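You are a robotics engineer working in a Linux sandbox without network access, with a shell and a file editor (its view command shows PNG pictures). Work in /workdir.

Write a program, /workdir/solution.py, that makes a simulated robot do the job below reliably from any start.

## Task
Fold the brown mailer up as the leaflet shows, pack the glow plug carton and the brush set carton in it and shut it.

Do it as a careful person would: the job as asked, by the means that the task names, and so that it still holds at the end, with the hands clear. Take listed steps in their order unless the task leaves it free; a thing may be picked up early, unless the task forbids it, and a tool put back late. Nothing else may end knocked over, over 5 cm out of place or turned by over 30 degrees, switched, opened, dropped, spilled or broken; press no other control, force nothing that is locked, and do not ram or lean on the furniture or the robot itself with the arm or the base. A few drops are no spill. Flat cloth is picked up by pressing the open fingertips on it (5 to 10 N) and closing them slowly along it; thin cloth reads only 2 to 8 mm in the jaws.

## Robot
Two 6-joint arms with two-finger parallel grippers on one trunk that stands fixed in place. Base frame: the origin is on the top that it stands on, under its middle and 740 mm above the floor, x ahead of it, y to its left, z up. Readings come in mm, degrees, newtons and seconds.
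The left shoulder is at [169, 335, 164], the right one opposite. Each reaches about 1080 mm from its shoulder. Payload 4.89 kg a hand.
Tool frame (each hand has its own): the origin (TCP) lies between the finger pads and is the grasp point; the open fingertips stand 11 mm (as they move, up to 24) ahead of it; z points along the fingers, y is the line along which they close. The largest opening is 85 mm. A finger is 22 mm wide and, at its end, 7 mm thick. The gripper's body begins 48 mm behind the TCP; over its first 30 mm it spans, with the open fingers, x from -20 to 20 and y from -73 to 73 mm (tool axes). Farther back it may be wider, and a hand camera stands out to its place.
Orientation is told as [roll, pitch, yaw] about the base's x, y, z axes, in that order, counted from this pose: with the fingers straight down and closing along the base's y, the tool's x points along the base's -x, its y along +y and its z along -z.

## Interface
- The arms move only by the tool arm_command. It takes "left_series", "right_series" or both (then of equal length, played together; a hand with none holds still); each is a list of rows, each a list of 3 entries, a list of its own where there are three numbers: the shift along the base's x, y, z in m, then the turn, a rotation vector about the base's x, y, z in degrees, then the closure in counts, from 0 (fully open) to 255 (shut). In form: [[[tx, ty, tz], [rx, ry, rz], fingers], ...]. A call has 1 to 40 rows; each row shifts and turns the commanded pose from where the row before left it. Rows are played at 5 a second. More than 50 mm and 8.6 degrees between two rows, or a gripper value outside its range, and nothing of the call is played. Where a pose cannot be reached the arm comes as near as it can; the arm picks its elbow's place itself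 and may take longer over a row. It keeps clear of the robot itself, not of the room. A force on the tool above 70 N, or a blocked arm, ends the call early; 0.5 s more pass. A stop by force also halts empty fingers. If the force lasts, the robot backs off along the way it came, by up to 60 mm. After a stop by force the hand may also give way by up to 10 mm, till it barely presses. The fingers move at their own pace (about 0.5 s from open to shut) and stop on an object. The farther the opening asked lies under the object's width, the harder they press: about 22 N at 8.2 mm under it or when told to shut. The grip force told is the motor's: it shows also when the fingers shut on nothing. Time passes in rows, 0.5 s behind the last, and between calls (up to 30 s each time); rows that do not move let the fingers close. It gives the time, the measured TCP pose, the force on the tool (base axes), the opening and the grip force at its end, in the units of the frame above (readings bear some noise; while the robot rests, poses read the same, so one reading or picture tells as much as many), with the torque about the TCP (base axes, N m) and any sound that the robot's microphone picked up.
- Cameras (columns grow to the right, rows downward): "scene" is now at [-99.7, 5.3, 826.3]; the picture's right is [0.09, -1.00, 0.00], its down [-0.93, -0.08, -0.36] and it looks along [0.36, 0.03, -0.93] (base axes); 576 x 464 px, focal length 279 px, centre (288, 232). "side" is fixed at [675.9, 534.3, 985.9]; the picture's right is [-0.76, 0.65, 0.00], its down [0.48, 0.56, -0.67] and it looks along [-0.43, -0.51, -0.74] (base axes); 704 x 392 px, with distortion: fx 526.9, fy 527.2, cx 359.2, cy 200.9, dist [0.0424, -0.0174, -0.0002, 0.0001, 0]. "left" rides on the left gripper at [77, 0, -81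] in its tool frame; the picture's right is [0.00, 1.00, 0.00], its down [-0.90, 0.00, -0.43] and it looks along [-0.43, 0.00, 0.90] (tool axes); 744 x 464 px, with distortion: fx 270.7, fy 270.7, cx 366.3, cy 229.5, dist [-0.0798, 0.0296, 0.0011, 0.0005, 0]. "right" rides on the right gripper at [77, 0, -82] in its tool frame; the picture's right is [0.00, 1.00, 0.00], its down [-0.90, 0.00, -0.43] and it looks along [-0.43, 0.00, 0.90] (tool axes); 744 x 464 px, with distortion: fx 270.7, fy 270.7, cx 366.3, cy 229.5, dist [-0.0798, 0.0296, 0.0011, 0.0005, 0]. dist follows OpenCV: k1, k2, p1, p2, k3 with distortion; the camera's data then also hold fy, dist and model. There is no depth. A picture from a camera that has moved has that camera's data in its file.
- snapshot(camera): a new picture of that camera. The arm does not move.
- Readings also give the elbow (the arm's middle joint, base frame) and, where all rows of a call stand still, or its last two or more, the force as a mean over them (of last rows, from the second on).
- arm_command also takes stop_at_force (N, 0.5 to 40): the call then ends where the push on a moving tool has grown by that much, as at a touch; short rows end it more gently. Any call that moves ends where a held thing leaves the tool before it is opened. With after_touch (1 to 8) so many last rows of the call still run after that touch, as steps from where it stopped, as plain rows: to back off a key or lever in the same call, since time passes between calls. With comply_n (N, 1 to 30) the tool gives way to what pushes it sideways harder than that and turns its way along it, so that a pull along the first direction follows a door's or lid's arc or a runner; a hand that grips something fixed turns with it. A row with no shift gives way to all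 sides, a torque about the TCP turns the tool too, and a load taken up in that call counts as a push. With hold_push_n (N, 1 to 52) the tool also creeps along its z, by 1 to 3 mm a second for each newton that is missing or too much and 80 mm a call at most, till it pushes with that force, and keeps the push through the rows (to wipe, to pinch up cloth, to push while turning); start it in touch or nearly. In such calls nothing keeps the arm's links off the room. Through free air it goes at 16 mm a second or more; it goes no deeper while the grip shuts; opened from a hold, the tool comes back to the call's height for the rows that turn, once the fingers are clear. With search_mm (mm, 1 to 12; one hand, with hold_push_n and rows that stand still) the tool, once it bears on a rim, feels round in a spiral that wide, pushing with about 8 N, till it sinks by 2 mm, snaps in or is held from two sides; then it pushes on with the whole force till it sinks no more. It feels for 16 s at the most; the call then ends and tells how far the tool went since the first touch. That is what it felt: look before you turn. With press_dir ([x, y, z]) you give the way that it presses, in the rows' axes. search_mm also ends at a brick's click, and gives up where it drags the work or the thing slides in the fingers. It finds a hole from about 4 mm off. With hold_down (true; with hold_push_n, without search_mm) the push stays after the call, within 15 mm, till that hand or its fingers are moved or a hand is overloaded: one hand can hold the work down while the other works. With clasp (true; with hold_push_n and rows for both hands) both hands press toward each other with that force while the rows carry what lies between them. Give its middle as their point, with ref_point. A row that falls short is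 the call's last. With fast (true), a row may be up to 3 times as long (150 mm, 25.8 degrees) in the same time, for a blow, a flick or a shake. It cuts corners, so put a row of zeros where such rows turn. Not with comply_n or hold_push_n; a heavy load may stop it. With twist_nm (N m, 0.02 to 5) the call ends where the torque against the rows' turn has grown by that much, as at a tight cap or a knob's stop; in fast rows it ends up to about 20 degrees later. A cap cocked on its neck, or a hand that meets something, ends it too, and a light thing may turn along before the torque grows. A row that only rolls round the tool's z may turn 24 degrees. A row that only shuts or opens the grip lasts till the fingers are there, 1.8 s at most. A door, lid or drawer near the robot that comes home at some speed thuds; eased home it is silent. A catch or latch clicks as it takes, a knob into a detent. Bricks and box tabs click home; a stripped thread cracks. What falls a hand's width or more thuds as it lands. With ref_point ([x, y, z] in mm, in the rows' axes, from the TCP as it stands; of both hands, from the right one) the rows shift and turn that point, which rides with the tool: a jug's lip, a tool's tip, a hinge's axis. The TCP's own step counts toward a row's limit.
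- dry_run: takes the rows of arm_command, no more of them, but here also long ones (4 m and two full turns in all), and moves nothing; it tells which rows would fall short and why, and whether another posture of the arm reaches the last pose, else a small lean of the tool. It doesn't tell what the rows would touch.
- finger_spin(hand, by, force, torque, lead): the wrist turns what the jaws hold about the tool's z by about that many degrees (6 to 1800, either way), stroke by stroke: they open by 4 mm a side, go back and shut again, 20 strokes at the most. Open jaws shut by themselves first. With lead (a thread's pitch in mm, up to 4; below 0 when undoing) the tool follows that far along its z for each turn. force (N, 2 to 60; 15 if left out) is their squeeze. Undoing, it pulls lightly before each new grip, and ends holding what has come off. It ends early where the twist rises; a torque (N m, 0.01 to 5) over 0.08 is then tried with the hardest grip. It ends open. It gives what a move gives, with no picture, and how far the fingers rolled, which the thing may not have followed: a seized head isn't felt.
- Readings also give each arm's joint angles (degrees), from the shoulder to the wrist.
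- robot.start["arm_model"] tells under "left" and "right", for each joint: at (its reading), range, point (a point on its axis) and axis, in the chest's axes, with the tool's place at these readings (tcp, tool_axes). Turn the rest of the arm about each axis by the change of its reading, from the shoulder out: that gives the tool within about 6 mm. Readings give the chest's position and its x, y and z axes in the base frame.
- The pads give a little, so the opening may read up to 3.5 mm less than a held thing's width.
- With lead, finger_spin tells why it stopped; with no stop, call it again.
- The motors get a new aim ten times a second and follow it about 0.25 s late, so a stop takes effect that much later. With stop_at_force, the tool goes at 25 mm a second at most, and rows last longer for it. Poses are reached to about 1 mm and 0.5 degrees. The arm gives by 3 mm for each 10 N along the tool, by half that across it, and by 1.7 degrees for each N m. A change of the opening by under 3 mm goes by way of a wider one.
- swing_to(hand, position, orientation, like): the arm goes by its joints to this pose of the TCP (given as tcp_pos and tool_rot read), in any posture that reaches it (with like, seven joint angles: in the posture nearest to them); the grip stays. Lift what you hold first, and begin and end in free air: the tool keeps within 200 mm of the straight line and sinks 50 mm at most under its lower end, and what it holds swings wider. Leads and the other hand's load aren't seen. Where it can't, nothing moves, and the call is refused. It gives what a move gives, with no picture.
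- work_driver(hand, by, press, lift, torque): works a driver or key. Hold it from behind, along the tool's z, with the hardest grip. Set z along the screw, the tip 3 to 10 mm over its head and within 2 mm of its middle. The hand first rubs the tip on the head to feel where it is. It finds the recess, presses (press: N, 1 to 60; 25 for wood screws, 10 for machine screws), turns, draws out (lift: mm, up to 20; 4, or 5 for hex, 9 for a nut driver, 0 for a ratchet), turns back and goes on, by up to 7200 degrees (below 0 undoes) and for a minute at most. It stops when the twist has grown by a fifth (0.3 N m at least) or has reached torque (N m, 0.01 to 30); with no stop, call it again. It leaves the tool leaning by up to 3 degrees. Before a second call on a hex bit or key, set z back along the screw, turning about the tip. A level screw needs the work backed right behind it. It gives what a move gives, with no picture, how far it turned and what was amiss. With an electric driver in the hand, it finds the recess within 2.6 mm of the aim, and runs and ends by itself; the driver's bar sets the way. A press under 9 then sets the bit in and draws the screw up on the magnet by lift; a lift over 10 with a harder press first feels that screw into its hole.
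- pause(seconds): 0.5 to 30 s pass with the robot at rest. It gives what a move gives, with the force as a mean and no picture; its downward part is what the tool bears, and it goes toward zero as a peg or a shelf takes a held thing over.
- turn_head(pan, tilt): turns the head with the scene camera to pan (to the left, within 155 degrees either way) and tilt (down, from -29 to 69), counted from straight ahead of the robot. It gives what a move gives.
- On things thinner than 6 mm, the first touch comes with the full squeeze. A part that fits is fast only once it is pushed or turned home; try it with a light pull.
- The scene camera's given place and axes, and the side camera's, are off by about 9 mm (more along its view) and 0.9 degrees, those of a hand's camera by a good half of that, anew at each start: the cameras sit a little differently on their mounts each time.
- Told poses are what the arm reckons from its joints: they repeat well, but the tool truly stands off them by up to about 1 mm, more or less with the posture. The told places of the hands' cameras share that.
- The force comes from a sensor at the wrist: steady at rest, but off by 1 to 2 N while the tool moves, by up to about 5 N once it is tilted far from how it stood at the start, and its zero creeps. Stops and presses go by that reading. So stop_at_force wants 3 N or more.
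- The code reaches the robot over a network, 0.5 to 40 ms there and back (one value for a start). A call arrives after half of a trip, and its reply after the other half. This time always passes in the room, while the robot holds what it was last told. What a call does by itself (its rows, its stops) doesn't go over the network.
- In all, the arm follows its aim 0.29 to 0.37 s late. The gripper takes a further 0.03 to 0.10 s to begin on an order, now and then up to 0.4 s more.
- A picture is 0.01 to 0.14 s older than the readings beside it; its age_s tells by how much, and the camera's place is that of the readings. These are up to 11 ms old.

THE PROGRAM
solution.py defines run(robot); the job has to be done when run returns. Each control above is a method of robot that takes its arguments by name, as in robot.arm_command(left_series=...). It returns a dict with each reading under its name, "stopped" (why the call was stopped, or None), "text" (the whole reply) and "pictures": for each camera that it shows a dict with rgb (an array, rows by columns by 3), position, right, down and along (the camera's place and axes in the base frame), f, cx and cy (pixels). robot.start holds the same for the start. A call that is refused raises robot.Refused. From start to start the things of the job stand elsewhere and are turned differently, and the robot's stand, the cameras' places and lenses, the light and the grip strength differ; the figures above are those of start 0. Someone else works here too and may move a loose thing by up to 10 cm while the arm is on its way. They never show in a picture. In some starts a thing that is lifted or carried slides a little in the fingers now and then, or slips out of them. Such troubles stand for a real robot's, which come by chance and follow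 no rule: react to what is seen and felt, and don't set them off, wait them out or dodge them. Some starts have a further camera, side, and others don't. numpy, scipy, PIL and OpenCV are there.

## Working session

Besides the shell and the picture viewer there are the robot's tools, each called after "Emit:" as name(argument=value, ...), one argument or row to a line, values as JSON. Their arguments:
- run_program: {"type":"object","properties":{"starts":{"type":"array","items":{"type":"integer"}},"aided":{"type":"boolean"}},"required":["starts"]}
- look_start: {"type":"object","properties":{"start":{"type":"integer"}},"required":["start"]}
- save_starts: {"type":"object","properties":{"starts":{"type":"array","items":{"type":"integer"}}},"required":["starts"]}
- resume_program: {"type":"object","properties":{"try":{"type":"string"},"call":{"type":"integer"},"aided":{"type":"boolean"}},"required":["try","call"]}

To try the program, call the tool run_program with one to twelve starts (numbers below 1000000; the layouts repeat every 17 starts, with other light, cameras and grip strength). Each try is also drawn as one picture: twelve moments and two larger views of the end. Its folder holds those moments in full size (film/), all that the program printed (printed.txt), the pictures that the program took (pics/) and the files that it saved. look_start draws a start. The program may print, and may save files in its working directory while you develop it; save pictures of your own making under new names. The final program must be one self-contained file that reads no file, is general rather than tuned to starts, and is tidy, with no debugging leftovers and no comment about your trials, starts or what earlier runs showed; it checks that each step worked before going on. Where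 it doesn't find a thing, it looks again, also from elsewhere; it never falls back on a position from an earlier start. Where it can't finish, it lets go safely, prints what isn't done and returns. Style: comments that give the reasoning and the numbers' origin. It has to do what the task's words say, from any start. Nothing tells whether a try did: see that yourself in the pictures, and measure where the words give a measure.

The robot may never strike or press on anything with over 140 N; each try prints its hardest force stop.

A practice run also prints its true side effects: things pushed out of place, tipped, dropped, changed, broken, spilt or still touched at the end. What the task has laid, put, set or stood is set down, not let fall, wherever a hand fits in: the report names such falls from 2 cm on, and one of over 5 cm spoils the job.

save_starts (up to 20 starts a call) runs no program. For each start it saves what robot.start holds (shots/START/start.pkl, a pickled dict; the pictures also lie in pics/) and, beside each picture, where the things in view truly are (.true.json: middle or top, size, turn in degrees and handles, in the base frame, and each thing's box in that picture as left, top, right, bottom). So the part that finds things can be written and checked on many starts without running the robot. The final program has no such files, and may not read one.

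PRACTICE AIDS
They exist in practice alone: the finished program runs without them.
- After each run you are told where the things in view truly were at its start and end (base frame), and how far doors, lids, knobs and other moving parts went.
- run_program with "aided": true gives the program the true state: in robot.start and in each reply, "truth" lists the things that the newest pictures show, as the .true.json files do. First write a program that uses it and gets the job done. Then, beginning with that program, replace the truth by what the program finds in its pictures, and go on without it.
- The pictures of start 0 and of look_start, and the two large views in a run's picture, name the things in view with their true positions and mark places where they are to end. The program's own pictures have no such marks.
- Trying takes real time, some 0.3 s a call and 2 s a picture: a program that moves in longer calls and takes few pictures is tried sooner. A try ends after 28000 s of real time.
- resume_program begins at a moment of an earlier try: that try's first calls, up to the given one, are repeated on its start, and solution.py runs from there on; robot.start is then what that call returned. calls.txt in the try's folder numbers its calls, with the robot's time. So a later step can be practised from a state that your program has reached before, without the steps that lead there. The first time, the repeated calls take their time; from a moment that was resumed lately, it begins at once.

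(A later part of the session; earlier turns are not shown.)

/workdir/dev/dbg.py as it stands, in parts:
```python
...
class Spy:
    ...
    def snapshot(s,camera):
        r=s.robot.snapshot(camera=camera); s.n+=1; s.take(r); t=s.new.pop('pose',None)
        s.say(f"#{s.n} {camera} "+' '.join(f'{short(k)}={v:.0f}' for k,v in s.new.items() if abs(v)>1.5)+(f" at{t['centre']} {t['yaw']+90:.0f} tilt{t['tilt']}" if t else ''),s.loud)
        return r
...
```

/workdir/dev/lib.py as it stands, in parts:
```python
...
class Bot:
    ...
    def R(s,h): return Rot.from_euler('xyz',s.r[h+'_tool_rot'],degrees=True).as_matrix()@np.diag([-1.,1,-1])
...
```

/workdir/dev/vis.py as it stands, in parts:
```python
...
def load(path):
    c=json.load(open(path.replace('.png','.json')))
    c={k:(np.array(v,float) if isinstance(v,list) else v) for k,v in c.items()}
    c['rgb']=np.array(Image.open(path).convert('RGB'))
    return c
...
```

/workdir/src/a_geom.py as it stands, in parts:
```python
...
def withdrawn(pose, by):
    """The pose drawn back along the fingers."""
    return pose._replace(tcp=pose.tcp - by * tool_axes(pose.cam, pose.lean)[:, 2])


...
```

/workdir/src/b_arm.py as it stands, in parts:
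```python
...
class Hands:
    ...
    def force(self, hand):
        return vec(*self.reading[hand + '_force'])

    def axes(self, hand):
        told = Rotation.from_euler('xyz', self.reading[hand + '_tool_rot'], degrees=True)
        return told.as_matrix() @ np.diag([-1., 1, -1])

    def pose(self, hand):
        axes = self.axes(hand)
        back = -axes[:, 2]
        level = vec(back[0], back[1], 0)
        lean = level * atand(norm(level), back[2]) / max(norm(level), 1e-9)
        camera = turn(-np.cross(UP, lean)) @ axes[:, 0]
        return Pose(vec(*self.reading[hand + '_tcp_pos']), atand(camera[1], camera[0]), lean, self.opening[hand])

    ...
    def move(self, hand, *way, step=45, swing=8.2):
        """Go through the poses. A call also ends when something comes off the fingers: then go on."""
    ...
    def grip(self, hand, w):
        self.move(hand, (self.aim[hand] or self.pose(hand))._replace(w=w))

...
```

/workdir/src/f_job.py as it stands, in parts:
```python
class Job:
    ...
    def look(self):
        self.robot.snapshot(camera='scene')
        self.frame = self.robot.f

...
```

View /workdir/pics/t.png

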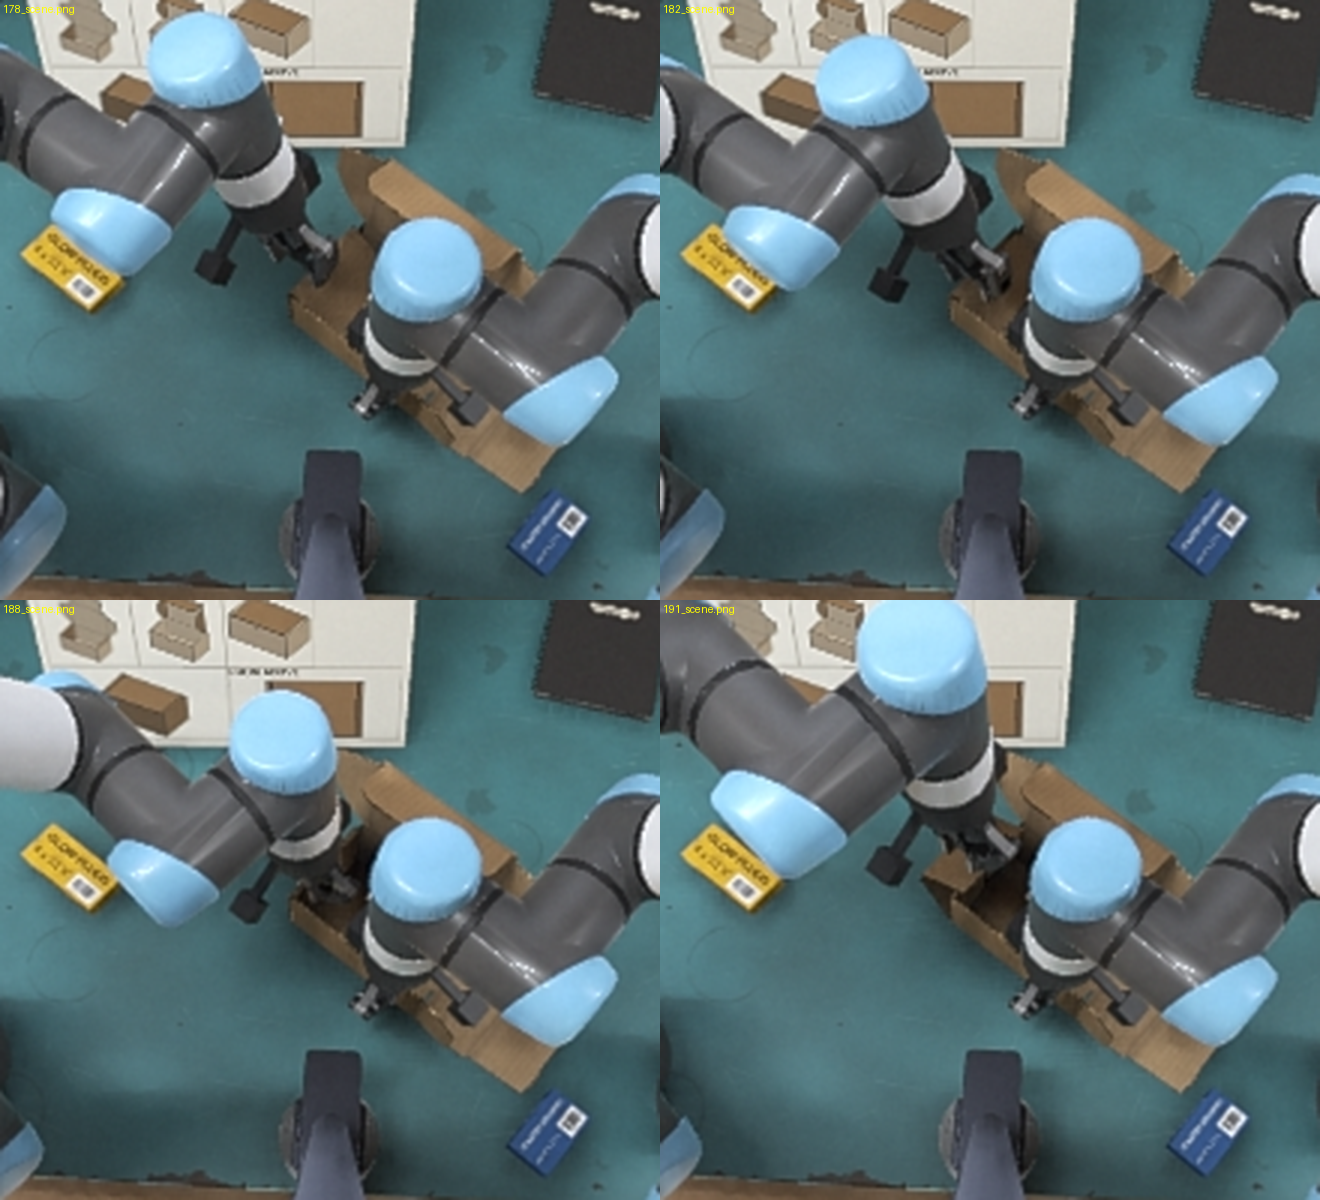

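```bash
cd /workdir; python3 -c "
import json,glob
seen={}
for f in glob.glob('shots/*/pics/*.true.json'):
    d=json.load(open(f))
    m=[t for t in d['things'] if t['name']=='brown mailer']
    if not m: continue
    import numpy as np
    m=m[0]; a=np.radians(m['yaw']+90); R=np.array([[np.cos(a),np.sin(a),0],[-np.sin(a),np.cos(a),0],[0,0,1]])
    for t in d['things']:
        if 'pivot' in t and 'mailer' in t['name']:
            seen.setdefault(t['name'],[]).append(np.r_[R@(np.array(t['pivot'])-[*m['centre'][:2],0]),R@(np.array(t['centre'])-[*m['centre'][:2],0]),t['shut_open']])
np.set_printoptions(precision=1,suppress=True,linewidth=200)
for k,v in seen.items(): print(k,len(v),np.median(v,0))
"; cat dev/geo.py
```

```text
brown mailer right front ear 16 [ -86.9  -87.6    2.   -84.9 -111.5    2.    90.     0. ]
brown mailer front wall 28 [-53.9   0.    2.  -86.4  -0.2   2.   90.    0. ]
brown mailer right outer wall 16 [  -0.1  -90.7    2.     0.4 -123.7    2.    90.     0. ]
brown mailer right wall top 8 [  -0.4 -155.8    2.    -0.4 -159.2    2.    90.     0. ]
brown mailer right inner wall 12 [  -0.2 -162.6    2.    -0.6 -194.4    2.    90.     0. ]
brown mailer left front ear 24 [-87.3  87.4   2.  -85.2 111.2   2.   90.    0. ]
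brown mailer tuck flap 24 [224.    0.4   2.  252.6  -0.1   2.   90.    0. ]
brown mailer right lid wing 16 [ 170.2  -79.2    2.   171.6 -103.3    2.    90.     0. ]
brown mailer lid 20 [119.   -0.1   2.  171.8   0.5   2.   90.    0. ]
brown mailer left lid wing 20 [169.9  79.9   2.  171.4 103.6   2.   90.    0. ]
brown mailer left back ear 8 [ 87.2  87.3   2.   84.9 111.5   2.   90.    0. ]
brown mailer back wall 8 [54.2  0.3  2.  86.7  0.   2.  90.   0. ]
brown mailer right back ear 8 [  87.3  -87.2    2.    85.5 -111.2    2.    90.     0. ]
brown mailer left outer wall 16 [ -0.3  90.7   2.   -0.4 123.7   2.   90.    0. ]
brown mailer left wall top 12 [ -0.7 155.9   2.   -1.4 159.    2.   90.    0. ]
brown mailer left inner wall 16 [ -0.6 162.5   2.   -0.7 194.5   2.   90.    0. ]
import sys; sys.path.insert(0,'/workdir/dev')
from lib import *
# name: parent, hinge point, direction in which the panel lies from it, outline
def panels():
    P={'base':(None,None,None,[(-54,-90.5),(54,-90.5),(54,90.5),(-54,90.5)]),
       'FW':('base',(-54,0),180,[(-54,-87),(-54,87),(-119,87),(-119,-87)]),
       'BW':('base',(54,0),0,[(54,-87),(54,87),(119,87),(119,-87)]),
       'L':('BW',(119,0),0,[(119,-80),(119,80),(224,80),(224,-80)]),
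       'TF':('L',(224,0),0,[(224,-74.5),(224,74.5),(270,74.5),(282,60),(282,-60),(270,-74.5)])}
    for n,s in (('L',1),('R',-1)):
        m=lambda pts,sx=1:[(sx*x,s*y) for x,y in pts]
        ear=[(57.5,87),(116.5,87),(115,113),(101,137.5),(57.5,137.5)]
        P[n+'FE']=('FW',(0,s*87),s*90,m(ear,-1)); P[n+'BE']=('BW',(0,s*87),s*90,m(ear))
        P[n+'LW']=('L',(0,s*80),s*90,m([(122,80),(125,95),(136,114),(165,135),(198,135),(217,80)]))
        P[n+'OW']=('base',(0,s*90.5),s*90,m([(-55.5,90.5),(55.5,90.5),(55.5,155.5),(-55.5,155.5)]))
        P[n+'WT']=(n+'OW',(0,s*155.5),s*90,m([(-55.5,155.5),(55.5,155.5),(51.5,162),(-51.5,162)]))
        P[n+'IW']=(n+'WT',(0,s*162),s*90,m([(-51.5,162),(51.5,162),(49,226),(-49,226)]))
    return P
PAN=panels()
def fk(ang):
    T={}
    for n,(par,hp,az,out) in PAN.items():
        if par is None: T[n]=(np.eye(3),np.zeros(3)); continue
        R=rot(np.cross(heading(az),Z),ang.get(n,0)); h=A(*hp,1.5); Rp,tp=T[par]
        T[n]=(Rp@R,Rp@(h-R@h)+tp)
    return T
def boxpts(x,y,z,step=5):
    g=[np.linspace(a,b,max(2,int(abs(b-a)/step)+2)) for a,b in (x,y,z)]
    P=np.stack(np.meshgrid(*g),-1).reshape(-1,3)
    on=np.zeros(len(P),bool)
    for i in range(3): on|=(P[:,i]==g[i][0])|(P[:,i]==g[i][-1])
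    return P[on]
def bar(a,b,hx,r):
    out=[]
    for t in np.linspace(0,1,12):
        c=np.array(a)*(1-t)+np.array(b)*t
        for k in range(8): out+=[(x,c[0]+r*cosd(45*k),c[1]+r*sind(45*k)) for x in np.linspace(-hx,hx,5)]
    return np.array(out)
_c={}
def cloud(w):
    w=round(w)
    if w in _c: return _c[w]
    t=tipd(w); h=w/2; parts={}
    side=lambda P: np.vstack([P,P*A(1,-1,1)])
    parts['pad']=side(boxpts((-11,11),(h,h+7),(t-37.5,t),4))
    kn=(62+h/4,-62)
    parts['link']=side(np.vstack([bar((h+10,t-30),(h+25,t-51),13,6),bar((h+7,t-51),(13,-78),19.5,6),bar((h+25,t-51),(kn[0]-6,kn[1]),13,6),bar((kn[0]-6,kn[1]),(31,-84),13,6)]))
    ring=np.array([(43*cosd(a),43*sind(a),z) for a in range(0,360,12) for z in np.arange(-290,-79,8)])
    parts['body']=np.vstack([boxpts((-20,20),(-30,30),(-80,-48),7),ring])
    parts['cam']=boxpts((45,97),(-21,21),(-112,-72),7)
    _c[w]=parts; return parts
def dist(P,n,T):
    R,t=T[n]; q=(P-t)@R; out=np.array(PAN[n][3],float); e=np.roll(out,-1,0)-out
    d=q[:,None,:2]-out; k=np.clip((d*e).sum(-1)/(e*e).sum(-1),0,1); de=np.linalg.norm(d-k[...,None]*e,axis=-1).min(1)
    cr=d[...,0]*e[:,1]-d[...,1]*e[:,0]; de[(cr>0).all(1)|(cr<0).all(1)]=0
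    return np.hypot(de,q[:,2]-1.5).min()-1.5
def world(p): R=tool(p.cam,p.lean); return {k:p.tcp+v@R.T for k,v in cloud(p.w).items()}
def clear(p,ang,skip=(),lim=10):
    T=fk(ang); out=[]
    for k,P in world(p).items():
        if P[:,2].min()<lim and k!='pad': out.append((round(P[:,2].min()),k+'-table'))
        for n in PAN:
            if k+'-'+n in skip or n in skip or (k=='pad' and ang.get(n,0)==0 and n in('base','LOW','ROW','LWT','RWT','LIW','RIW')): continue
            d=dist(P,n,T)
            if d<lim: out.append((round(d),k+'-'+n))
    return sorted(out)
def between(p,q):
    from scipy.spatial import cKDTree
    return round(cKDTree(np.vstack(list(world(p).values()))).query(np.vstack(list(world(q).values())))[0].min())
F0=Frame(0,0,0)
```

```bash
cd /workdir; cat > solution.py <<'E'
import sys; sys.path.insert(0,'/workdir/dev')
from dbg import *
def run(robot):
    robot=Spy(robot); j=Job(robot); j.look(); H=j.hands; f=j.frame; robot.show=True
    def at(z,w,y=87.3): return f.tip((-20,y,z),180,w,(-6,0))
    H.move('left',at(20,20,84),step=4); j.look()
    H.move('left',at(8,20,84),step=4); j.look()
    for w,y in ((16,85),(12.5,86.5),(9,87.3),(0,87.3)):
        H.move('left',at(8,w,y),at(8,w,y)); j.look()
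    H.move('left',at(3,0),step=1); j.look()
    robot.snapshot(camera='left');robot.snapshot(camera='right')
    H.grip('left',25); H.move('left',withdrawn(H.pose('left'),100)); j.look()
E
```

```text
(no output)
```

Emit:
resume_program(
  try="042_start12",
  call=146,
  aided=true,
)

```text
start 12: the program ran to its end; ended at 300 s after 20 calls; force stops 0; side effects: post box front is still touched; picture: runs/043_start12/film.png
truly, at the start (base frame, mm): brown mailer middle [168.0, 50.0, 2.0], turned -101.0 degrees; glow plug carton middle [295.0, 311.0, 9.0], turned -126.0 degrees; brown mailer inside top [172.0, 50.0, 3.0], turned -101.0 degrees; brush set carton middle [22.0, -226.0, 10.0], turned -38.0 degrees; leaflet middle [571.0, 148.0, 133.0], turned -87.0 degrees; pen pot middle [710.0, 500.0, 49.0], turned -90.0 degrees; brown mailer tuck flap middle [416.0, 2.0, 2.0], turned to -0.0 degrees (shut 90.0, open 0.0); brown mailer lid middle [337.0, 18.0, 2.0], turned to -0.0 degrees (shut 90.0, open 0.0); brown mailer right lid wing middle [317.0, -84.0, 2.0], turned to 0.0 degrees (shut 90.0, open 0.0); brown mailer left lid wing middle [356.0, 119.0, 2.0], turned to 0.0 degrees (shut 90.0, open 0.0); brown mailer left inner wall middle [206.0, 241.0, 2.0], turned to 0.0 degrees (shut 90.0, open 0.0); notebook middle [660.0, -320.0, 7.0], turned -102.0 degrees
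truly, at the end (base frame, mm): brown mailer middle [238.0, -49.0, 2.0], turned -127.0 degrees; glow plug carton middle [295.0, 311.0, 9.0], turned -126.0 degrees; brush set carton middle [22.0, -226.0, 10.0], turned -38.0 degrees; brown mailer front wall middle [195.0, -16.0, 34.0], turned to 90.1 degrees (shut 90.0, open 0.0); brown mailer right front ear middle [125.0, -103.0, 33.0], turned to -6.8 degrees (shut 90.0, open 0.0); brown mailer left inner wall middle [298.0, 32.0, 69.0], turned to 69.1 degrees (shut 90.0, open 0.0); brown mailer left wall top middle [317.0, 56.0, 56.0], turned to 41.1 degrees (shut 90.0, open 0.0); brown mailer left front ear middle [267.0, 39.0, 33.0], turned to 89.4 degrees (shut 90.0, open 0.0); brown mailer right outer wall middle [163.0, -147.0, 2.0], turned to 0.8 degrees (shut 90.0, open 0.0); brown mailer left lid wing middle [356.0, -9.0, 118.0], turned to 0.7 degrees (shut 90.0, open 0.0); brown mailer left outer wall middle [305.0, 40.0, 27.0], turned to 51.6 degrees (shut 90.0, open 0.0); brown mailer left back ear middle [320.0, 2.0, 36.0], turned to 84.3 degrees (shut 90.0, open 0.0); brown mailer back wall middle [285.0, -84.0, 34.0], turned to 81.1 degrees (shut 90.0, open 0.0); brown mailer right wall top middle [142.0, -176.0, 3.0], turned to 1.1 degrees (shut 90.0, open 0.0); brown mailer right back ear middle [221.0, -175.0, 32.0], turned to -8.6 degrees (shut 90.0, open 0.0); brown mailer tuck flap middle [278.0, -79.0, 180.0], turned to 77.6 degrees (shut 90.0, open 0.0)
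truly, parts that move: brown mailer tuck flap turns from 90 (shut) to 0 (open) degrees: -0 at the start, -0 to 77.6 on the way, 77.6 at the end; brown mailer lid turns from 90 (shut) to 0 (open) degrees: -0 at the start, -0 to 1.2 on the way, 1.2 at the end; brown mailer right lid wing turns from 90 (shut) to 0 (open) degrees: 0 at the start, 0 to 0 on the way, 0 at the end; brown mailer left lid wing turns from 90 (shut) to 0 (open) degrees: 0 at the start, 0 to 0.8 on the way, 0.7 at the end; brown mailer left inner wall turns from 90 (shut) to 0 (open) degrees: 0 at the start, 0 to 116.8 on the way, 69.1 at the end; brown mailer front wall turns from 90 (shut) to 0 (open) degrees: 90 at the start, 89.9 to 90.1 on the way, 90.1 at the end; brown mailer left wall top turns from 90 (shut) to 0 (open) degrees: 10.3 at the start, 10.3 to 75 on the way, 41.1 at the end; brown mailer right front ear turns from 90 (shut) to 0 (open) degrees: -6.9 at the start, -6.9 to -6.8 on the way, -6.8 at the end
#1 scene fe+=89 t+=70 i+=100 o+=89 front=90 fe-=-7 be+=89 back=80 be-=-9 at[237.0, -50.0, 2.0] -37 tilt0
#2 288s l3 tip[-20.2  85.6  19.3] F[ 0.1 -2.   3.2] w20.4 oF[ 0.5 -5.3 23.4] el134 j7 8 
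#3 scene fe+=90 i+=106 o+=90 t+=66 front=90 be+=89 fe-=-7 back=80 be-=-9 at[237.0, -50.0, 2.0] -37 tilt0
#4 289s l3 tip[-20.3  85.4   7.2] F[-0.7 -1.   2.7] w20.0 oF[ 0.3 -5.4 24. ] el135 j7 8 
#5 scene fe+=90 o+=90 i+=108 t+=64 front=90 be+=89 fe-=-7 back=80 be-=-9 at[237.0, -50.0, 2.0] -37 tilt0
#6 291s l2 tip[-20.2  86.4   6.6] F[-0.1 -1.7  1.3] w16.4 oF[ 0.2 -5.  23.3] el135 j7 8 
#7 scene fe+=90 o+=90 i+=111 t+=64 front=90 be+=90 fe-=-7 back=80 be-=-9 at[237.0, -50.0, 2.0] -37 tilt0
#8 292s l2 tip[-20.2  87.5   6.5] F[-0.4 -2.3  0.7] w12.8 oF[ 0.2 -5.5 24.5] el135 j7 7 
#9 scene fe+=90 o+=90 i+=114 t+=64 front=90 be+=90 fe-=-7 back=81 be-=-9 at[237.0, -50.0, 2.0] -37 tilt0
#10 294s l2 tip[-20.   88.8   6.3] F[-0.6 -2.4  0.6] w10.4 oF[ 0.1 -3.6 22.7] el135 j7 7 
#11 scene fe+=90 o+=90 i+=117 t+=63 front=90 be+=90 fe-=-7 back=81 be-=-9 at[237.0, -49.0, 2.0] -37 tilt0
#12 295s l2 tip[-19.5  87.7   6.2] F[-1.  -2.1  1. ] w9.2 oF[ 0.5 -3.5 26.2] el135 j7 7 
#13 scene fe+=90 o+=90 i+=117 t+=63 front=90 be+=90 fe-=-7 back=81 be-=-9 at[238.0, -49.0, 2.0] -37 tilt0
#14 297s l5 tip[-20.3  87.2   6.2] F[-2.4 -2.7 14. ] w9.2 oF[ 0.6 -2.8 25.7] el135 j7 7 
#15 scene fe+=90 o+=90 i+=117 t+=63 front=90 be+=90 fe-=-7 back=81 be-=-9 at[238.0, -49.0, 2.0] -37 tilt0
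#16 left fe+=90 o+=90 i+=117 t+=63 front=90 be+=90 fe-=-7 back=81 be-=-9 at[238.0, -49.0, 2.0] -37 tilt0
#17 right fe+=90 o+=90 i+=117 t+=63 front=90 fe-=-7 back=81 be-=-9 at[238.0, -49.0, 2.0] -37 tilt0
#18 298s l1 tip[-20.3  87.1   6.9] F[-0.5 -0.7  1.8] w25.6 oF[ 0.6 -2.7 25.2] el135 j7 7 
#19 300s l3 tip[-31.   88.5 104.5] F[-0.1  0.  -0.2] w25.2 oF[ 0.7 -1.7 25.2] el130 j7 7 
#20 scene front=90 fe-=-7 i+=69 t+=41 fe+=89 o+=52 back=81 be-=-9 tuck=78 at[238.0, -49.0, 2.0] -37 tilt0
```

```bash
cd /workdir; cat runs/041_start12/solution.py; cut -c1-170 runs/041_start12/log.txt; tail -32 runs/041_start12/calls.txt | head -8
```

```text
import sys; sys.path.insert(0,'/workdir/dev')
from dbg import *
def run(robot):
    robot=Spy(robot); j=Job(robot); j.look(); H=j.hands; f=j.frame; robot.show=True
    for y,z in ((87.3,12),(87.3,6),(87.3,0),(92,-3),(82,-3)):
        H.move('left',f.tip((-20,y,z),180,0,(-6,0)),step=3); j.look()
    H.wait(4); j.look()
    H.grip('left',25); H.move('left',withdrawn(H.pose('left'),100)); j.look()
#1 scene i+=120 o+=90 t+=59 front=90 be+=90 fe-=-6 w+=10 back=84 be-=-9 lid=2 at[236.0, -52.0, 2.0] -37 tilt0
#2 292s l4 tip[-18.7  86.9  17.1] F[-1.6 10.6 34.7] w9.6 oF[ 0.5 -6.9 26. ] el135 j7 7 
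#3 scene i+=119 o+=90 t+=60 front=90 be+=90 fe-=-6 w+=10 back=85 be-=-9 lid=2 at[236.0, -52.0, 2.0] -37 tilt0
#4 293s l2 tip[-18.4  87.2  11.3] F[-1.8 11.  35.5] w9.6 oF[ 0.3 -5.9 23. ] el135 j7 7 
#5 scene o+=90 i+=119 t+=61 front=90 be+=90 fe-=-6 w+=10 back=85 be-=-9 lid=2 at[236.0, -52.0, 2.0] -37 tilt0
#6 294s l2 tip[-17.9  87.    4.7] F[-1.2 11.  33.5] w9.6 oF[ 0.2 -7.4 26.6] el135 j7 7 
#7 scene o+=90 i+=118 t+=62 front=90 be+=90 fe-=-6 back=85 w+=10 be-=-9 lid=2 at[236.0, -52.0, 2.0] -37 tilt0
#8 296s l2 tip[-17.9  87.1   4.3] F[-0.5 -1.4 37.9] w9.6 oF[ 0.3 -6.4 24.4] el136 j7 7 
#9 scene o+=90 i+=117 t+=63 front=90 be+=90 fe-=-6 back=85 w+=10 be-=-9 lid=2 at[236.0, -52.0, 2.0] -37 tilt0
#10 297s l4 tip[-17.7  86.6   4.1] F[-0.9 28.  40.7] w9.2 oF[ 0.4 -6.2 24.5] el135 j7 8 
#11 scene o+=90 i+=116 t+=64 front=90 be+=90 fe-=-6 back=85 w+=10 be-=-9 lid=2 at[236.0, -52.0, 2.0] -37 tilt0
#12 pause {'seconds': 4}
#13 scene o+=90 i+=115 t+=64 front=90 be+=90 fe-=-6 back=85 w+=10 be-=-9 lid=2 at[236.0, -53.0, 2.0] -37 tilt0
#14 304s l1 tip[-18.2  80.8   1.7] F[ 4.2  5.5 31.2] w28.0 oF[-2.1 -8.  28.5] el135 j7 9 
#15 305s l3 tip[-25.8  79.   32.7] F[ 0.1 -1.3  1.7] w38.8 oF[ 1.1 -7.7 22.2] el134 j7 9 stopped in row 3 (left hand): the held thing left the tool; the commanded pose is
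#16 307s l3 tip[-28.7  80.8  99.1] F[ 0.1 -0.3  0.1] w25.2 oF[ 1.4 -7.3 25.2] el130 j7 9 
#17 scene front=90 fe-=-6 i+=72 t+=36 fe+=90 w+=10 o+=52 be+=84 back=83 tuck=78 lid=2 at[236.0, -53.0, 2.0] -37 tilt0
133 271.8 s arm_command
134 274.0 s arm_command
135 275.5 s arm_command
136 276.8 s arm_command
137 276.8 s snapshot
138 281.4 s arm_command
139 281.4 s snapshot
140 284.6 s arm_command
```

```bash
cd /workdir; tail -19 runs/041_start12/calls.txt | head -8; cat > solution.py <<'E'
import sys; sys.path.insert(0,'/workdir/dev')
from dbg import *
def run(robot):
    robot=Spy(robot); j=Job(robot); j.look(); H=j.hands; f=j.frame; robot.show=True
    def at(z,w,y=87.3): return f.tip((-20,y,z),180,w,(-6,0))
    H.move('left',at(26,40,87)); j.look()
    H.move('left',at(26,30,87)); j.look()
    H.move('left',at(15,20,84),step=4); j.look()
    for w,y in ((16,85),(14,85.5),(12.5,86),(11,86.5),(9,87)):
        H.move('left',at(12,w,y),at(12,w,y)); j.look()
    H.move('left',at(12,30),at(12,30)); j.look()
E
```

```text
146 290.4 s arm_command
147 290.5 s snapshot
148 290.5 s snapshot
149 292.1 s arm_command
150 292.1 s snapshot
151 293.2 s arm_command
152 293.2 s snapshot
153 294.4 s arm_command
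```

Emit:
resume_program(
  try="041_start12",
  call=147,
  aided=true,
)

```text
start 12: the program ran to its end; ended at 304 s after 19 calls; force stops 0; side effects: post box is still touched; post box front is still touched; post box left inner is still touched; picture: runs/044_start12/film.png
truly, at the start (base frame, mm): brown mailer middle [168.0, 50.0, 2.0], turned -101.0 degrees; glow plug carton middle [295.0, 311.0, 9.0], turned -126.0 degrees; brown mailer inside top [172.0, 50.0, 3.0], turned -101.0 degrees; brush set carton middle [22.0, -226.0, 10.0], turned -38.0 degrees; leaflet middle [571.0, 148.0, 133.0], turned -87.0 degrees; pen pot middle [710.0, 500.0, 49.0], turned -90.0 degrees; brown mailer tuck flap middle [416.0, 2.0, 2.0], turned to -0.0 degrees (shut 90.0, open 0.0); brown mailer lid middle [337.0, 18.0, 2.0], turned to -0.0 degrees (shut 90.0, open 0.0); brown mailer right lid wing middle [317.0, -84.0, 2.0], turned to 0.0 degrees (shut 90.0, open 0.0); brown mailer left lid wing middle [356.0, 119.0, 2.0], turned to 0.0 degrees (shut 90.0, open 0.0); brown mailer left inner wall middle [206.0, 241.0, 2.0], turned to 0.0 degrees (shut 90.0, open 0.0); notebook middle [660.0, -320.0, 7.0], turned -102.0 degrees
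truly, at the end (base frame, mm): brown mailer middle [236.0, -52.0, 2.0], turned -127.0 degrees; glow plug carton middle [295.0, 311.0, 9.0], turned -126.0 degrees; brush set carton middle [22.0, -226.0, 10.0], turned -38.0 degrees; brown mailer left front ear middle [266.0, 36.0, 33.0], turned to 89.5 degrees (shut 90.0, open 0.0); brown mailer left outer wall middle [292.0, 20.0, 34.0], turned to 89.7 degrees (shut 90.0, open 0.0); brown mailer left inner wall middle [284.0, 10.0, 40.0], turned to 119.0 degrees (shut 90.0, open 0.0); brown mailer front wall middle [193.0, -19.0, 34.0], turned to 90.0 degrees (shut 90.0, open 0.0); brown mailer left wall top middle [290.0, 18.0, 69.0], turned to 46.3 degrees (shut 90.0, open 0.0); brown mailer right front ear middle [124.0, -106.0, 33.0], turned to -6.0 degrees (shut 90.0, open 0.0); brown mailer right outer wall middle [161.0, -150.0, 2.0], turned to 0.6 degrees (shut 90.0, open 0.0); brown mailer back wall middle [282.0, -87.0, 34.0], turned to 84.6 degrees (shut 90.0, open 0.0); brown mailer left lid wing middle [346.0, -6.0, 119.0], turned to 9.8 degrees (shut 90.0, open 0.0); brown mailer right wall top middle [140.0, -179.0, 2.0], turned to 0.0 degrees (shut 90.0, open 0.0); brown mailer right back ear middle [217.0, -177.0, 32.0], turned to -9.2 degrees (shut 90.0, open 0.0); brown mailer lid middle [286.0, -90.0, 119.0], turned to 2.1 degrees (shut 90.0, open 0.0); brown mailer right inner wall middle [118.0, -207.0, 3.0], turned to 0.0 degrees (shut 90.0, open 0.0)
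truly, parts that move: brown mailer tuck flap turns from 90 (shut) to 0 (open) degrees: -0 at the start, -0 to -0 on the way, -0 at the end; brown mailer lid turns from 90 (shut) to 0 (open) degrees: -0 at the start, -0 to 2.1 on the way, 2.1 at the end; brown mailer right lid wing turns from 90 (shut) to 0 (open) degrees: 0 at the start, 0 to 0 on the way, 0 at the end; brown mailer left lid wing turns from 90 (shut) to 0 (open) degrees: 0 at the start, 0 to 9.8 on the way, 9.8 at the end; brown mailer left inner wall turns from 90 (shut) to 0 (open) degrees: 0 at the start, 0 to 123.4 on the way, 119 at the end; brown mailer left front ear turns from 90 (shut) to 0 (open) degrees: 89.9 at the start, 89.4 to 90 on the way, 89.5 at the end; brown mailer left outer wall turns from 90 (shut) to 0 (open) degrees: 90.4 at the start, 88.9 to 90.4 on the way, 89.7 at the end; brown mailer left wall top turns from 90 (shut) to 0 (open) degrees: 58.9 at the start, 42.7 to 59 on the way, 46.3 at the end
#1 scene fe+=90 i+=121 o+=90 t+=59 front=90 fe-=-6 w+=10 back=84 be-=-9 lid=2 at[236.0, -52.0, 2.0] -37 tilt0
#2 292s l1 tip[-21.2  82.8  18.7] F[-0.3 -1.1  1. ] w40.4 oF[-0.1 -6.6 26.3] el134 j7 8 
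#3 scene fe+=89 i+=114 o+=89 t+=43 front=90 fe-=-6 w+=10 back=84 be-=-9 lid=2 at[236.0, -52.0, 2.0] -37 tilt0
#4 294s l1 tip[-21.2  83.   18.7] F[-0.7 -0.9  1.1] w30.4 oF[ 0.5 -5.9 25.7] el134 j7 8 
#5 scene fe+=90 i+=119 o+=90 t+=43 front=90 fe-=-6 w+=10 back=84 be-=-9 lid=2 at[236.0, -52.0, 2.0] -37 tilt0
#6 295s l3 tip[-20.9  81.7   9.3] F[-0.5  3.5  4.8] w21.2 oF[-0.1 -5.5 25.8] el135 j7 8 
#7 scene fe+=90 i+=123 o+=90 t+=44 front=90 fe-=-6 back=84 w+=10 be-=-9 lid=2 at[236.0, -52.0, 2.0] -37 tilt0
#8 297s l2 tip[-20.6  83.2   6.8] F[0.5 5.4 6.4] w17.6 oF[ 0.1 -5.6 24. ] el135 j7 8 
#9 scene fe+=90 o+=90 i+=123 t+=48 front=90 fe-=-6 back=84 w+=10 be-=-9 lid=2 at[236.0, -52.0, 2.0] -37 tilt0
#10 299s l2 tip[-20.7  84.2   6.4] F[0.5 5.9 6.1] w15.6 oF[-0.4 -5.6 26.1] el135 j7 8 
#11 scene fe+=90 o+=90 i+=123 t+=50 front=90 fe-=-6 back=85 w+=10 be-=-9 lid=2 at[236.0, -52.0, 2.0] -37 tilt0
#12 300s l2 tip[-20.6  84.8   6.3] F[0.7 6.7 5.5] w14.4 oF[-0.2 -3.7 20.9] el135 j7 8 
#13 scene fe+=90 o+=90 i+=123 t+=52 front=90 fe-=-6 back=85 w+=10 be-=-9 lid=2 at[236.0, -52.0, 2.0] -37 tilt0
#14 301s l2 tip[-20.6  85.2   6.5] F[0.2 7.  6. ] w13.2 oF[-0.  -5.4 26.4] el135 j7 8 
#15 scene fe+=90 o+=90 i+=122 t+=53 front=90 fe-=-6 back=85 w+=10 be-=-9 lid=2 at[236.0, -52.0, 2.0] -37 tilt0
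#16 303s l2 tip[-20.8  86.    6.4] F[-0.9  9.1  6.2] w12.0 oF[-0.5 -5.9 23.2] el135 j7 7 
#17 scene fe+=90 o+=90 i+=121 t+=56 front=90 fe-=-6 back=85 w+=10 be-=-9 lid=2 at[236.0, -52.0, 2.0] -37 tilt0
#18 304s l2 tip[-20.8  82.7   4.7] F[-0.2 -0.4  1.1] w30.4 oF[-0.2 -3.7 22.3] el135 j7 7 
#19 scene fe+=90 o+=90 i+=119 front=90 t+=46 fe-=-6 back=85 w+=10 be-=-9 lid=2 at[236.0, -52.0, 2.0] -37 tilt0
```

```bash
cd /workdir; cat > solution.py <<'E'
import sys; sys.path.insert(0,'/workdir/dev')
from dbg import *
def run(robot):
    robot=Spy(robot); j=Job(robot); j.look(); H=j.hands; f=j.frame; robot.show=True
    def at(x,z,w,lean,y=87.3): return f.tip((x,y,z),180,w,(-lean,0))
    H.grip('left',25)
    H.move('left',at(-20,30,25,6),at(10,32,25,20),at(32,32,25,35),step=15,swing=5); j.look()
    H.move('left',at(32,32,10.5,35),at(32,32,10.5,35)); j.look()
    for z in (26,22,18,15,12,9.5,7):
        H.move('left',at(32,z,10.5,35),step=2); j.look()
        if H.force('left')[2]>28: break
    robot.snapshot(camera='side');robot.snapshot(camera='right')
    H.grip('left',25); H.move('left',withdrawn(H.pose('left'),100)); j.look()
E
```

```text
(no output)
```

Emit:
resume_program(
  try="041_start12",
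  call=147,
  aided=true,
)

```text
start 12: the program ran to its end; ended at 306 s after 21 calls; force stops 0; side effects: post box is still touched; post box front is still touched; picture: runs/045_start12/film.png
truly, at the start (base frame, mm): brown mailer middle [168.0, 50.0, 2.0], turned -101.0 degrees; glow plug carton middle [295.0, 311.0, 9.0], turned -126.0 degrees; brown mailer inside top [172.0, 50.0, 3.0], turned -101.0 degrees; brush set carton middle [22.0, -226.0, 10.0], turned -38.0 degrees; leaflet middle [571.0, 148.0, 133.0], turned -87.0 degrees; pen pot middle [710.0, 500.0, 49.0], turned -90.0 degrees; brown mailer tuck flap middle [416.0, 2.0, 2.0], turned to -0.0 degrees (shut 90.0, open 0.0); brown mailer lid middle [337.0, 18.0, 2.0], turned to -0.0 degrees (shut 90.0, open 0.0); brown mailer right lid wing middle [317.0, -84.0, 2.0], turned to 0.0 degrees (shut 90.0, open 0.0); brown mailer left lid wing middle [356.0, 119.0, 2.0], turned to 0.0 degrees (shut 90.0, open 0.0); brown mailer left inner wall middle [206.0, 241.0, 2.0], turned to 0.0 degrees (shut 90.0, open 0.0); notebook middle [660.0, -320.0, 7.0], turned -102.0 degrees
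truly, at the end (base frame, mm): brown mailer middle [237.0, -52.0, 2.0], turned -127.0 degrees; glow plug carton middle [295.0, 311.0, 9.0], turned -126.0 degrees; brush set carton middle [22.0, -226.0, 10.0], turned -38.0 degrees; brown mailer front wall middle [194.0, -19.0, 34.0], turned to 90.1 degrees (shut 90.0, open 0.0); brown mailer left inner wall middle [298.0, 28.0, 70.0], turned to 72.1 degrees (shut 90.0, open 0.0); brown mailer right front ear middle [124.0, -106.0, 33.0], turned to -6.0 degrees (shut 90.0, open 0.0); brown mailer left front ear middle [266.0, 36.0, 33.0], turned to 89.3 degrees (shut 90.0, open 0.0); brown mailer left wall top middle [316.0, 52.0, 56.0], turned to 37.4 degrees (shut 90.0, open 0.0); brown mailer right outer wall middle [162.0, -150.0, 2.0], turned to 0.6 degrees (shut 90.0, open 0.0); brown mailer left outer wall middle [304.0, 36.0, 27.0], turned to 51.6 degrees (shut 90.0, open 0.0); brown mailer left lid wing middle [347.0, -6.0, 119.0], turned to 9.8 degrees (shut 90.0, open 0.0); brown mailer left back ear middle [318.0, -1.0, 35.0], turned to 84.3 degrees (shut 90.0, open 0.0); brown mailer back wall middle [282.0, -87.0, 34.0], turned to 84.1 degrees (shut 90.0, open 0.0); brown mailer right wall top middle [140.0, -178.0, 2.0], turned to 0.0 degrees (shut 90.0, open 0.0); brown mailer right back ear middle [218.0, -177.0, 32.0], turned to -9.2 degrees (shut 90.0, open 0.0); brown mailer tuck flap middle [268.0, -76.0, 179.0], turned to 78.0 degrees (shut 90.0, open 0.0)
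truly, parts that move: brown mailer tuck flap turns from 90 (shut) to 0 (open) degrees: -0 at the start, -0 to 78 on the way, 78 at the end; brown mailer lid turns from 90 (shut) to 0 (open) degrees: -0 at the start, -0 to 2.1 on the way, 2 at the end; brown mailer right lid wing turns from 90 (shut) to 0 (open) degrees: 0 at the start, 0 to 0 on the way, 0 at the end; brown mailer left lid wing turns from 90 (shut) to 0 (open) degrees: 0 at the start, 0 to 9.8 on the way, 9.8 at the end; brown mailer left inner wall turns from 90 (shut) to 0 (open) degrees: 0 at the start, 0 to 124.1 on the way, 72.1 at the end; brown mailer left front ear turns from 90 (shut) to 0 (open) degrees: 89.9 at the start, 89.3 to 90.1 on the way, 89.3 at the end; brown mailer left outer wall turns from 90 (shut) to 0 (open) degrees: 90.4 at the start, 51.6 to 90.4 on the way, 51.6 at the end; brown mailer left wall top turns from 90 (shut) to 0 (open) degrees: 58.9 at the start, 37.4 to 69.7 on the way, 37.4 at the end
#1 scene fe+=90 i+=121 o+=90 t+=59 front=90 fe-=-6 w+=10 back=84 be-=-9 lid=2 at[236.0, -52.0, 2.0] -37 tilt0
#2 292s l1 tip[-19.9  86.9  23.7] F[-0.3 -1.5  2.1] w25.2 oF[ 0.  -5.9 24.9] el134 j7 7 
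#3 295s l7 tip[29.9 83.4 25.2] F[-0.5 -1.2  2.4] w25.2 oF[ 0.1 -6.4 25.5] el145 j7 8 
#4 scene i+=122 o+=90 t+=44 fe+=90 front=90 fe-=-6 w+=10 back=84 lid=2 be-=-9 at[236.0, -52.0, 2.0] -37 tilt0
#5 296s l2 tip[30.8 85.  24.5] F[-1.3  3.5  1.4] w13.2 oF[ 0.4 -6.6 27.1] el145 j7 8 
#6 scene i+=124 o+=90 t+=50 fe+=90 front=90 fe-=-6 w+=10 back=85 lid=2 be-=-9 at[236.0, -52.0, 2.0] -38 tilt0
#7 298s l3 tip[29.6 85.7 21.5] F[0.6 4.1 7.9] w12.4 oF[ 0.3 -4.3 22.9] el145 j7 8 
#8 scene i+=122 o+=90 t+=54 fe+=90 front=90 fe-=-6 w+=10 back=85 lid=2 be-=-9 at[237.0, -52.0, 2.0] -38 tilt0
#9 299s l2 tip[28.8 85.1 18.8] F[-0.5  3.8 11.5] w12.0 oF[ 0.3 -6.5 27.5] el145 j7 8 
#10 scene i+=121 o+=90 t+=55 fe+=90 front=90 fe-=-6 w+=10 back=85 lid=2 be-=-9 at[237.0, -52.0, 2.0] -38 tilt0
#11 300s l2 tip[28.7 85.3 17.3] F[-0.4  3.8 18.4] w12.0 oF[ 0.1 -3.6 22.4] el145 j7 8 
#12 scene i+=113 o+=90 t+=64 fe+=90 front=90 fe-=-6 w+=10 back=85 lid=2 be-=-9 at[237.0, -52.0, 2.0] -38 tilt0
#13 301s l2 tip[28.3 85.1 16.1] F[ 1.   3.6 21.2] w12.0 oF[ 0.2 -4.3 23.9] el145 j7 8 
#14 scene i+=107 o+=90 t+=70 fe+=90 front=90 fe-=-6 w+=10 back=85 lid=2 be-=-9 at[237.0, -52.0, 2.0] -38 tilt0
#15 302s l2 tip[28.  85.1 15.8] F[-0.4  4.  30.7] w12.0 oF[-0.2 -3.3 21.7] el145 j7 8 
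#16 scene i+=107 o+=90 t+=70 fe+=90 front=90 fe-=-6 w+=10 back=85 lid=2 be-=-9 at[237.0, -52.0, 2.0] -38 tilt0
#17 side i+=107 o+=90 t+=70 fe+=90 front=90 fe-=-6 w+=10 back=85 lid=2 be-=-9 at[237.0, -52.0, 2.0] -38 tilt0
#18 right i+=107 o+=90 t+=70 fe+=90 front=90 fe-=-6 back=85 w+=10 lid=2 be-=-9 at[237.0, -52.0, 2.0] -38 tilt0
#19 305s l1 tip[27.3 85.7 17.3] F[ 1.4 -0.2  4. ] w25.6 oF[-1.8 -1.  20.4] el144 j7 8 
#20 306s l3 tip[-28.7  80.9  92.7] F[ 0.5 -0.5  0.7] w25.2 oF[-1.6 -2.7 24.2] el149 j7 10 
#21 scene front=90 i+=72 fe-=-6 fe+=89 t+=37 o+=52 w+=10 back=84 be-=-9 tuck=78 lid=2 at[237.0, -52.0, 2.0] -37 tilt0
```

```bash
cd /workdir; cat > solution.py <<'E'
import sys; sys.path.insert(0,'/workdir/dev')
from dbg import *
def run(robot):
    robot=Spy(robot); j=Job(robot); j.look(); H=j.hands; f=j.frame; robot.show=True
    H.opening['left']=10.5
    p=H.pose('left'); Y=f.axes[:,1]
    for dy,dz,w in ((1,0,9),(2,0,7),(2.5,0,5),(2.5,-2,5),(2.5,-4,5),(2.5,-4,0)):
        H.aim['left']=H.aim['left'] or H.pose('left')
        H.move('left',p._replace(tcp=p.tcp+dy*Y+dz*UP,w=w),step=2); j.look()
    H.grip('left',25); H.move('left',withdrawn(H.pose('left'),100)); j.look()
E
```

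```text
(no output)
```

Emit:
resume_program(
  try="045_start12",
  call=163,
  aided=true,
)

```text
start 12: the program ran to its end; ended at 314 s after 16 calls; force stops 0; side effects: post box is still touched; post box front is still touched; picture: runs/046_start12/film.png
truly, at the start (base frame, mm): brown mailer middle [168.0, 50.0, 2.0], turned -101.0 degrees; glow plug carton middle [295.0, 311.0, 9.0], turned -126.0 degrees; brown mailer inside top [172.0, 50.0, 3.0], turned -101.0 degrees; brush set carton middle [22.0, -226.0, 10.0], turned -38.0 degrees; leaflet middle [571.0, 148.0, 133.0], turned -87.0 degrees; pen pot middle [710.0, 500.0, 49.0], turned -90.0 degrees; brown mailer tuck flap middle [416.0, 2.0, 2.0], turned to -0.0 degrees (shut 90.0, open 0.0); brown mailer lid middle [337.0, 18.0, 2.0], turned to -0.0 degrees (shut 90.0, open 0.0); brown mailer right lid wing middle [317.0, -84.0, 2.0], turned to 0.0 degrees (shut 90.0, open 0.0); brown mailer left lid wing middle [356.0, 119.0, 2.0], turned to 0.0 degrees (shut 90.0, open 0.0); brown mailer left inner wall middle [206.0, 241.0, 2.0], turned to 0.0 degrees (shut 90.0, open 0.0); notebook middle [660.0, -320.0, 7.0], turned -102.0 degrees
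truly, at the end (base frame, mm): brown mailer middle [237.0, -52.0, 2.0], turned -127.0 degrees; glow plug carton middle [295.0, 311.0, 9.0], turned -126.0 degrees; brush set carton middle [22.0, -226.0, 10.0], turned -38.0 degrees; brown mailer front wall middle [194.0, -19.0, 34.0], turned to 90.1 degrees (shut 90.0, open 0.0); brown mailer left wall top middle [290.0, 18.0, 67.0], turned to 88.2 degrees (shut 90.0, open 0.0); brown mailer right front ear middle [124.0, -106.0, 33.0], turned to -6.0 degrees (shut 90.0, open 0.0); brown mailer left front ear middle [266.0, 36.0, 33.0], turned to 89.5 degrees (shut 90.0, open 0.0); brown mailer left inner wall middle [288.0, 14.0, 35.0], turned to 91.2 degrees (shut 90.0, open 0.0); brown mailer left outer wall middle [292.0, 20.0, 34.0], turned to 89.6 degrees (shut 90.0, open 0.0); brown mailer right outer wall middle [162.0, -150.0, 2.0], turned to 0.6 degrees (shut 90.0, open 0.0); brown mailer left lid wing middle [347.0, -6.0, 119.0], turned to 9.8 degrees (shut 90.0, open 0.0); brown mailer back wall middle [282.0, -87.0, 34.0], turned to 84.5 degrees (shut 90.0, open 0.0); brown mailer right wall top middle [140.0, -179.0, 2.0], turned to 0.0 degrees (shut 90.0, open 0.0); brown mailer right back ear middle [218.0, -177.0, 32.0], turned to -9.2 degrees (shut 90.0, open 0.0); brown mailer lid middle [287.0, -91.0, 119.0], turned to 2.0 degrees (shut 90.0, open 0.0); brown mailer tuck flap middle [267.0, -75.0, 178.0], turned to 78.0 degrees (shut 90.0, open 0.0)
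truly, parts that move: brown mailer tuck flap turns from 90 (shut) to 0 (open) degrees: -0 at the start, -0 to 78 on the way, 78 at the end; brown mailer lid turns from 90 (shut) to 0 (open) degrees: -0 at the start, -0 to 2.1 on the way, 2 at the end; brown mailer right lid wing turns from 90 (shut) to 0 (open) degrees: 0 at the start, 0 to 0 on the way, 0 at the end; brown mailer left lid wing turns from 90 (shut) to 0 (open) degrees: 0 at the start, 0 to 9.8 on the way, 9.8 at the end; brown mailer left inner wall turns from 90 (shut) to 0 (open) degrees: 0 at the start, 0 to 124.1 on the way, 91.2 at the end; brown mailer left front ear turns from 90 (shut) to 0 (open) degrees: 89.9 at the start, 89.5 to 90.1 on the way, 89.5 at the end; brown mailer left outer wall turns from 90 (shut) to 0 (open) degrees: 90.4 at the start, 89.6 to 90.4 on the way, 89.6 at the end; brown mailer left wall top turns from 90 (shut) to 0 (open) degrees: 58.9 at the start, 43.7 to 88.9 on the way, 88.2 at the end
#1 scene i+=107 o+=90 t+=70 fe+=90 front=90 fe-=-6 w+=10 back=85 lid=2 be-=-9 at[237.0, -52.0, 2.0] -38 tilt0
#2 304s l1 tip[28.3 85.2 15.7] F[ 1.2  1.3 27.8] w12.4 oF[-1.9  0.2 21. ] el145 j7 8 
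#3 scene i+=107 o+=90 t+=70 fe+=90 front=90 fe-=-6 w+=10 back=85 lid=2 be-=-9 at[237.0, -52.0, 2.0] -38 tilt0
#4 305s l1 tip[28.1 85.4 15.6] F[ 9.  -2.2 18.5] w12.4 oF[-2.3  0.5 19.2] el145 j7 8 
#5 scene i+=107 o+=90 t+=70 fe+=90 front=90 fe-=-6 w+=10 back=85 lid=2 be-=-9 at[237.0, -52.0, 2.0] -38 tilt0
#6 307s l1 tip[28.3 86.7 15.2] F[ 0.7  0.6 26.2] w9.6 oF[-2.9 -0.4 18.8] el145 j7 8 heard: click, click
#7 scene i+=100 o+=90 t+=80 fe+=90 front=90 fe-=-6 w+=10 back=84 lid=2 be-=-9 at[237.0, -52.0, 2.0] -38 tilt0
#8 308s l1 tip[28.3 86.9 14.8] F[-1.6  1.2 33.1] w9.6 oF[-1.9 -4.2 27.6] el145 j7 8 
#9 scene i+=98 o+=90 t+=83 fe+=90 front=90 fe-=-6 w+=10 back=84 lid=2 be-=-9 at[237.0, -52.0, 2.0] -38 tilt0
#10 309s l1 tip[28.2 87.  14.2] F[-0.6  1.1 34.7] w9.6 oF[-2.  -4.4 27.4] el145 j7 8 
#11 scene i+=94 o+=90 t+=86 fe+=90 front=90 fe-=-6 back=84 w+=10 lid=2 be-=-9 at[237.0, -52.0, 2.0] -38 tilt0
#12 310s l1 tip[27.9 87.  13.8] F[-2.9  1.4 37.3] w9.6 oF[-3.1 -1.3 23.8] el145 j7 8 
#13 scene i+=92 o+=90 t+=89 fe+=90 front=90 fe-=-6 back=84 w+=10 be-=-9 lid=2 at[237.0, -52.0, 1.0] -38 tilt0
#14 313s l1 tip[27.7 87.3 14.8] F[ 1.1 -0.4  3.3] w25.6 oF[-1.4 -3.5 26.3] el144 j7 7 
#15 314s l3 tip[-26.8  84.6  87.3] F[0.7 0.1 1.2] w25.6 oF[-0.3 -3.2 25.3] el150 j7 8 
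#16 scene front=90 t+=88 fe-=-6 fe+=90 i+=91 o+=90 w+=10 back=84 be-=-9 lid=2 tuck=78 at[237.0, -52.0, 2.0] -37 tilt0
```

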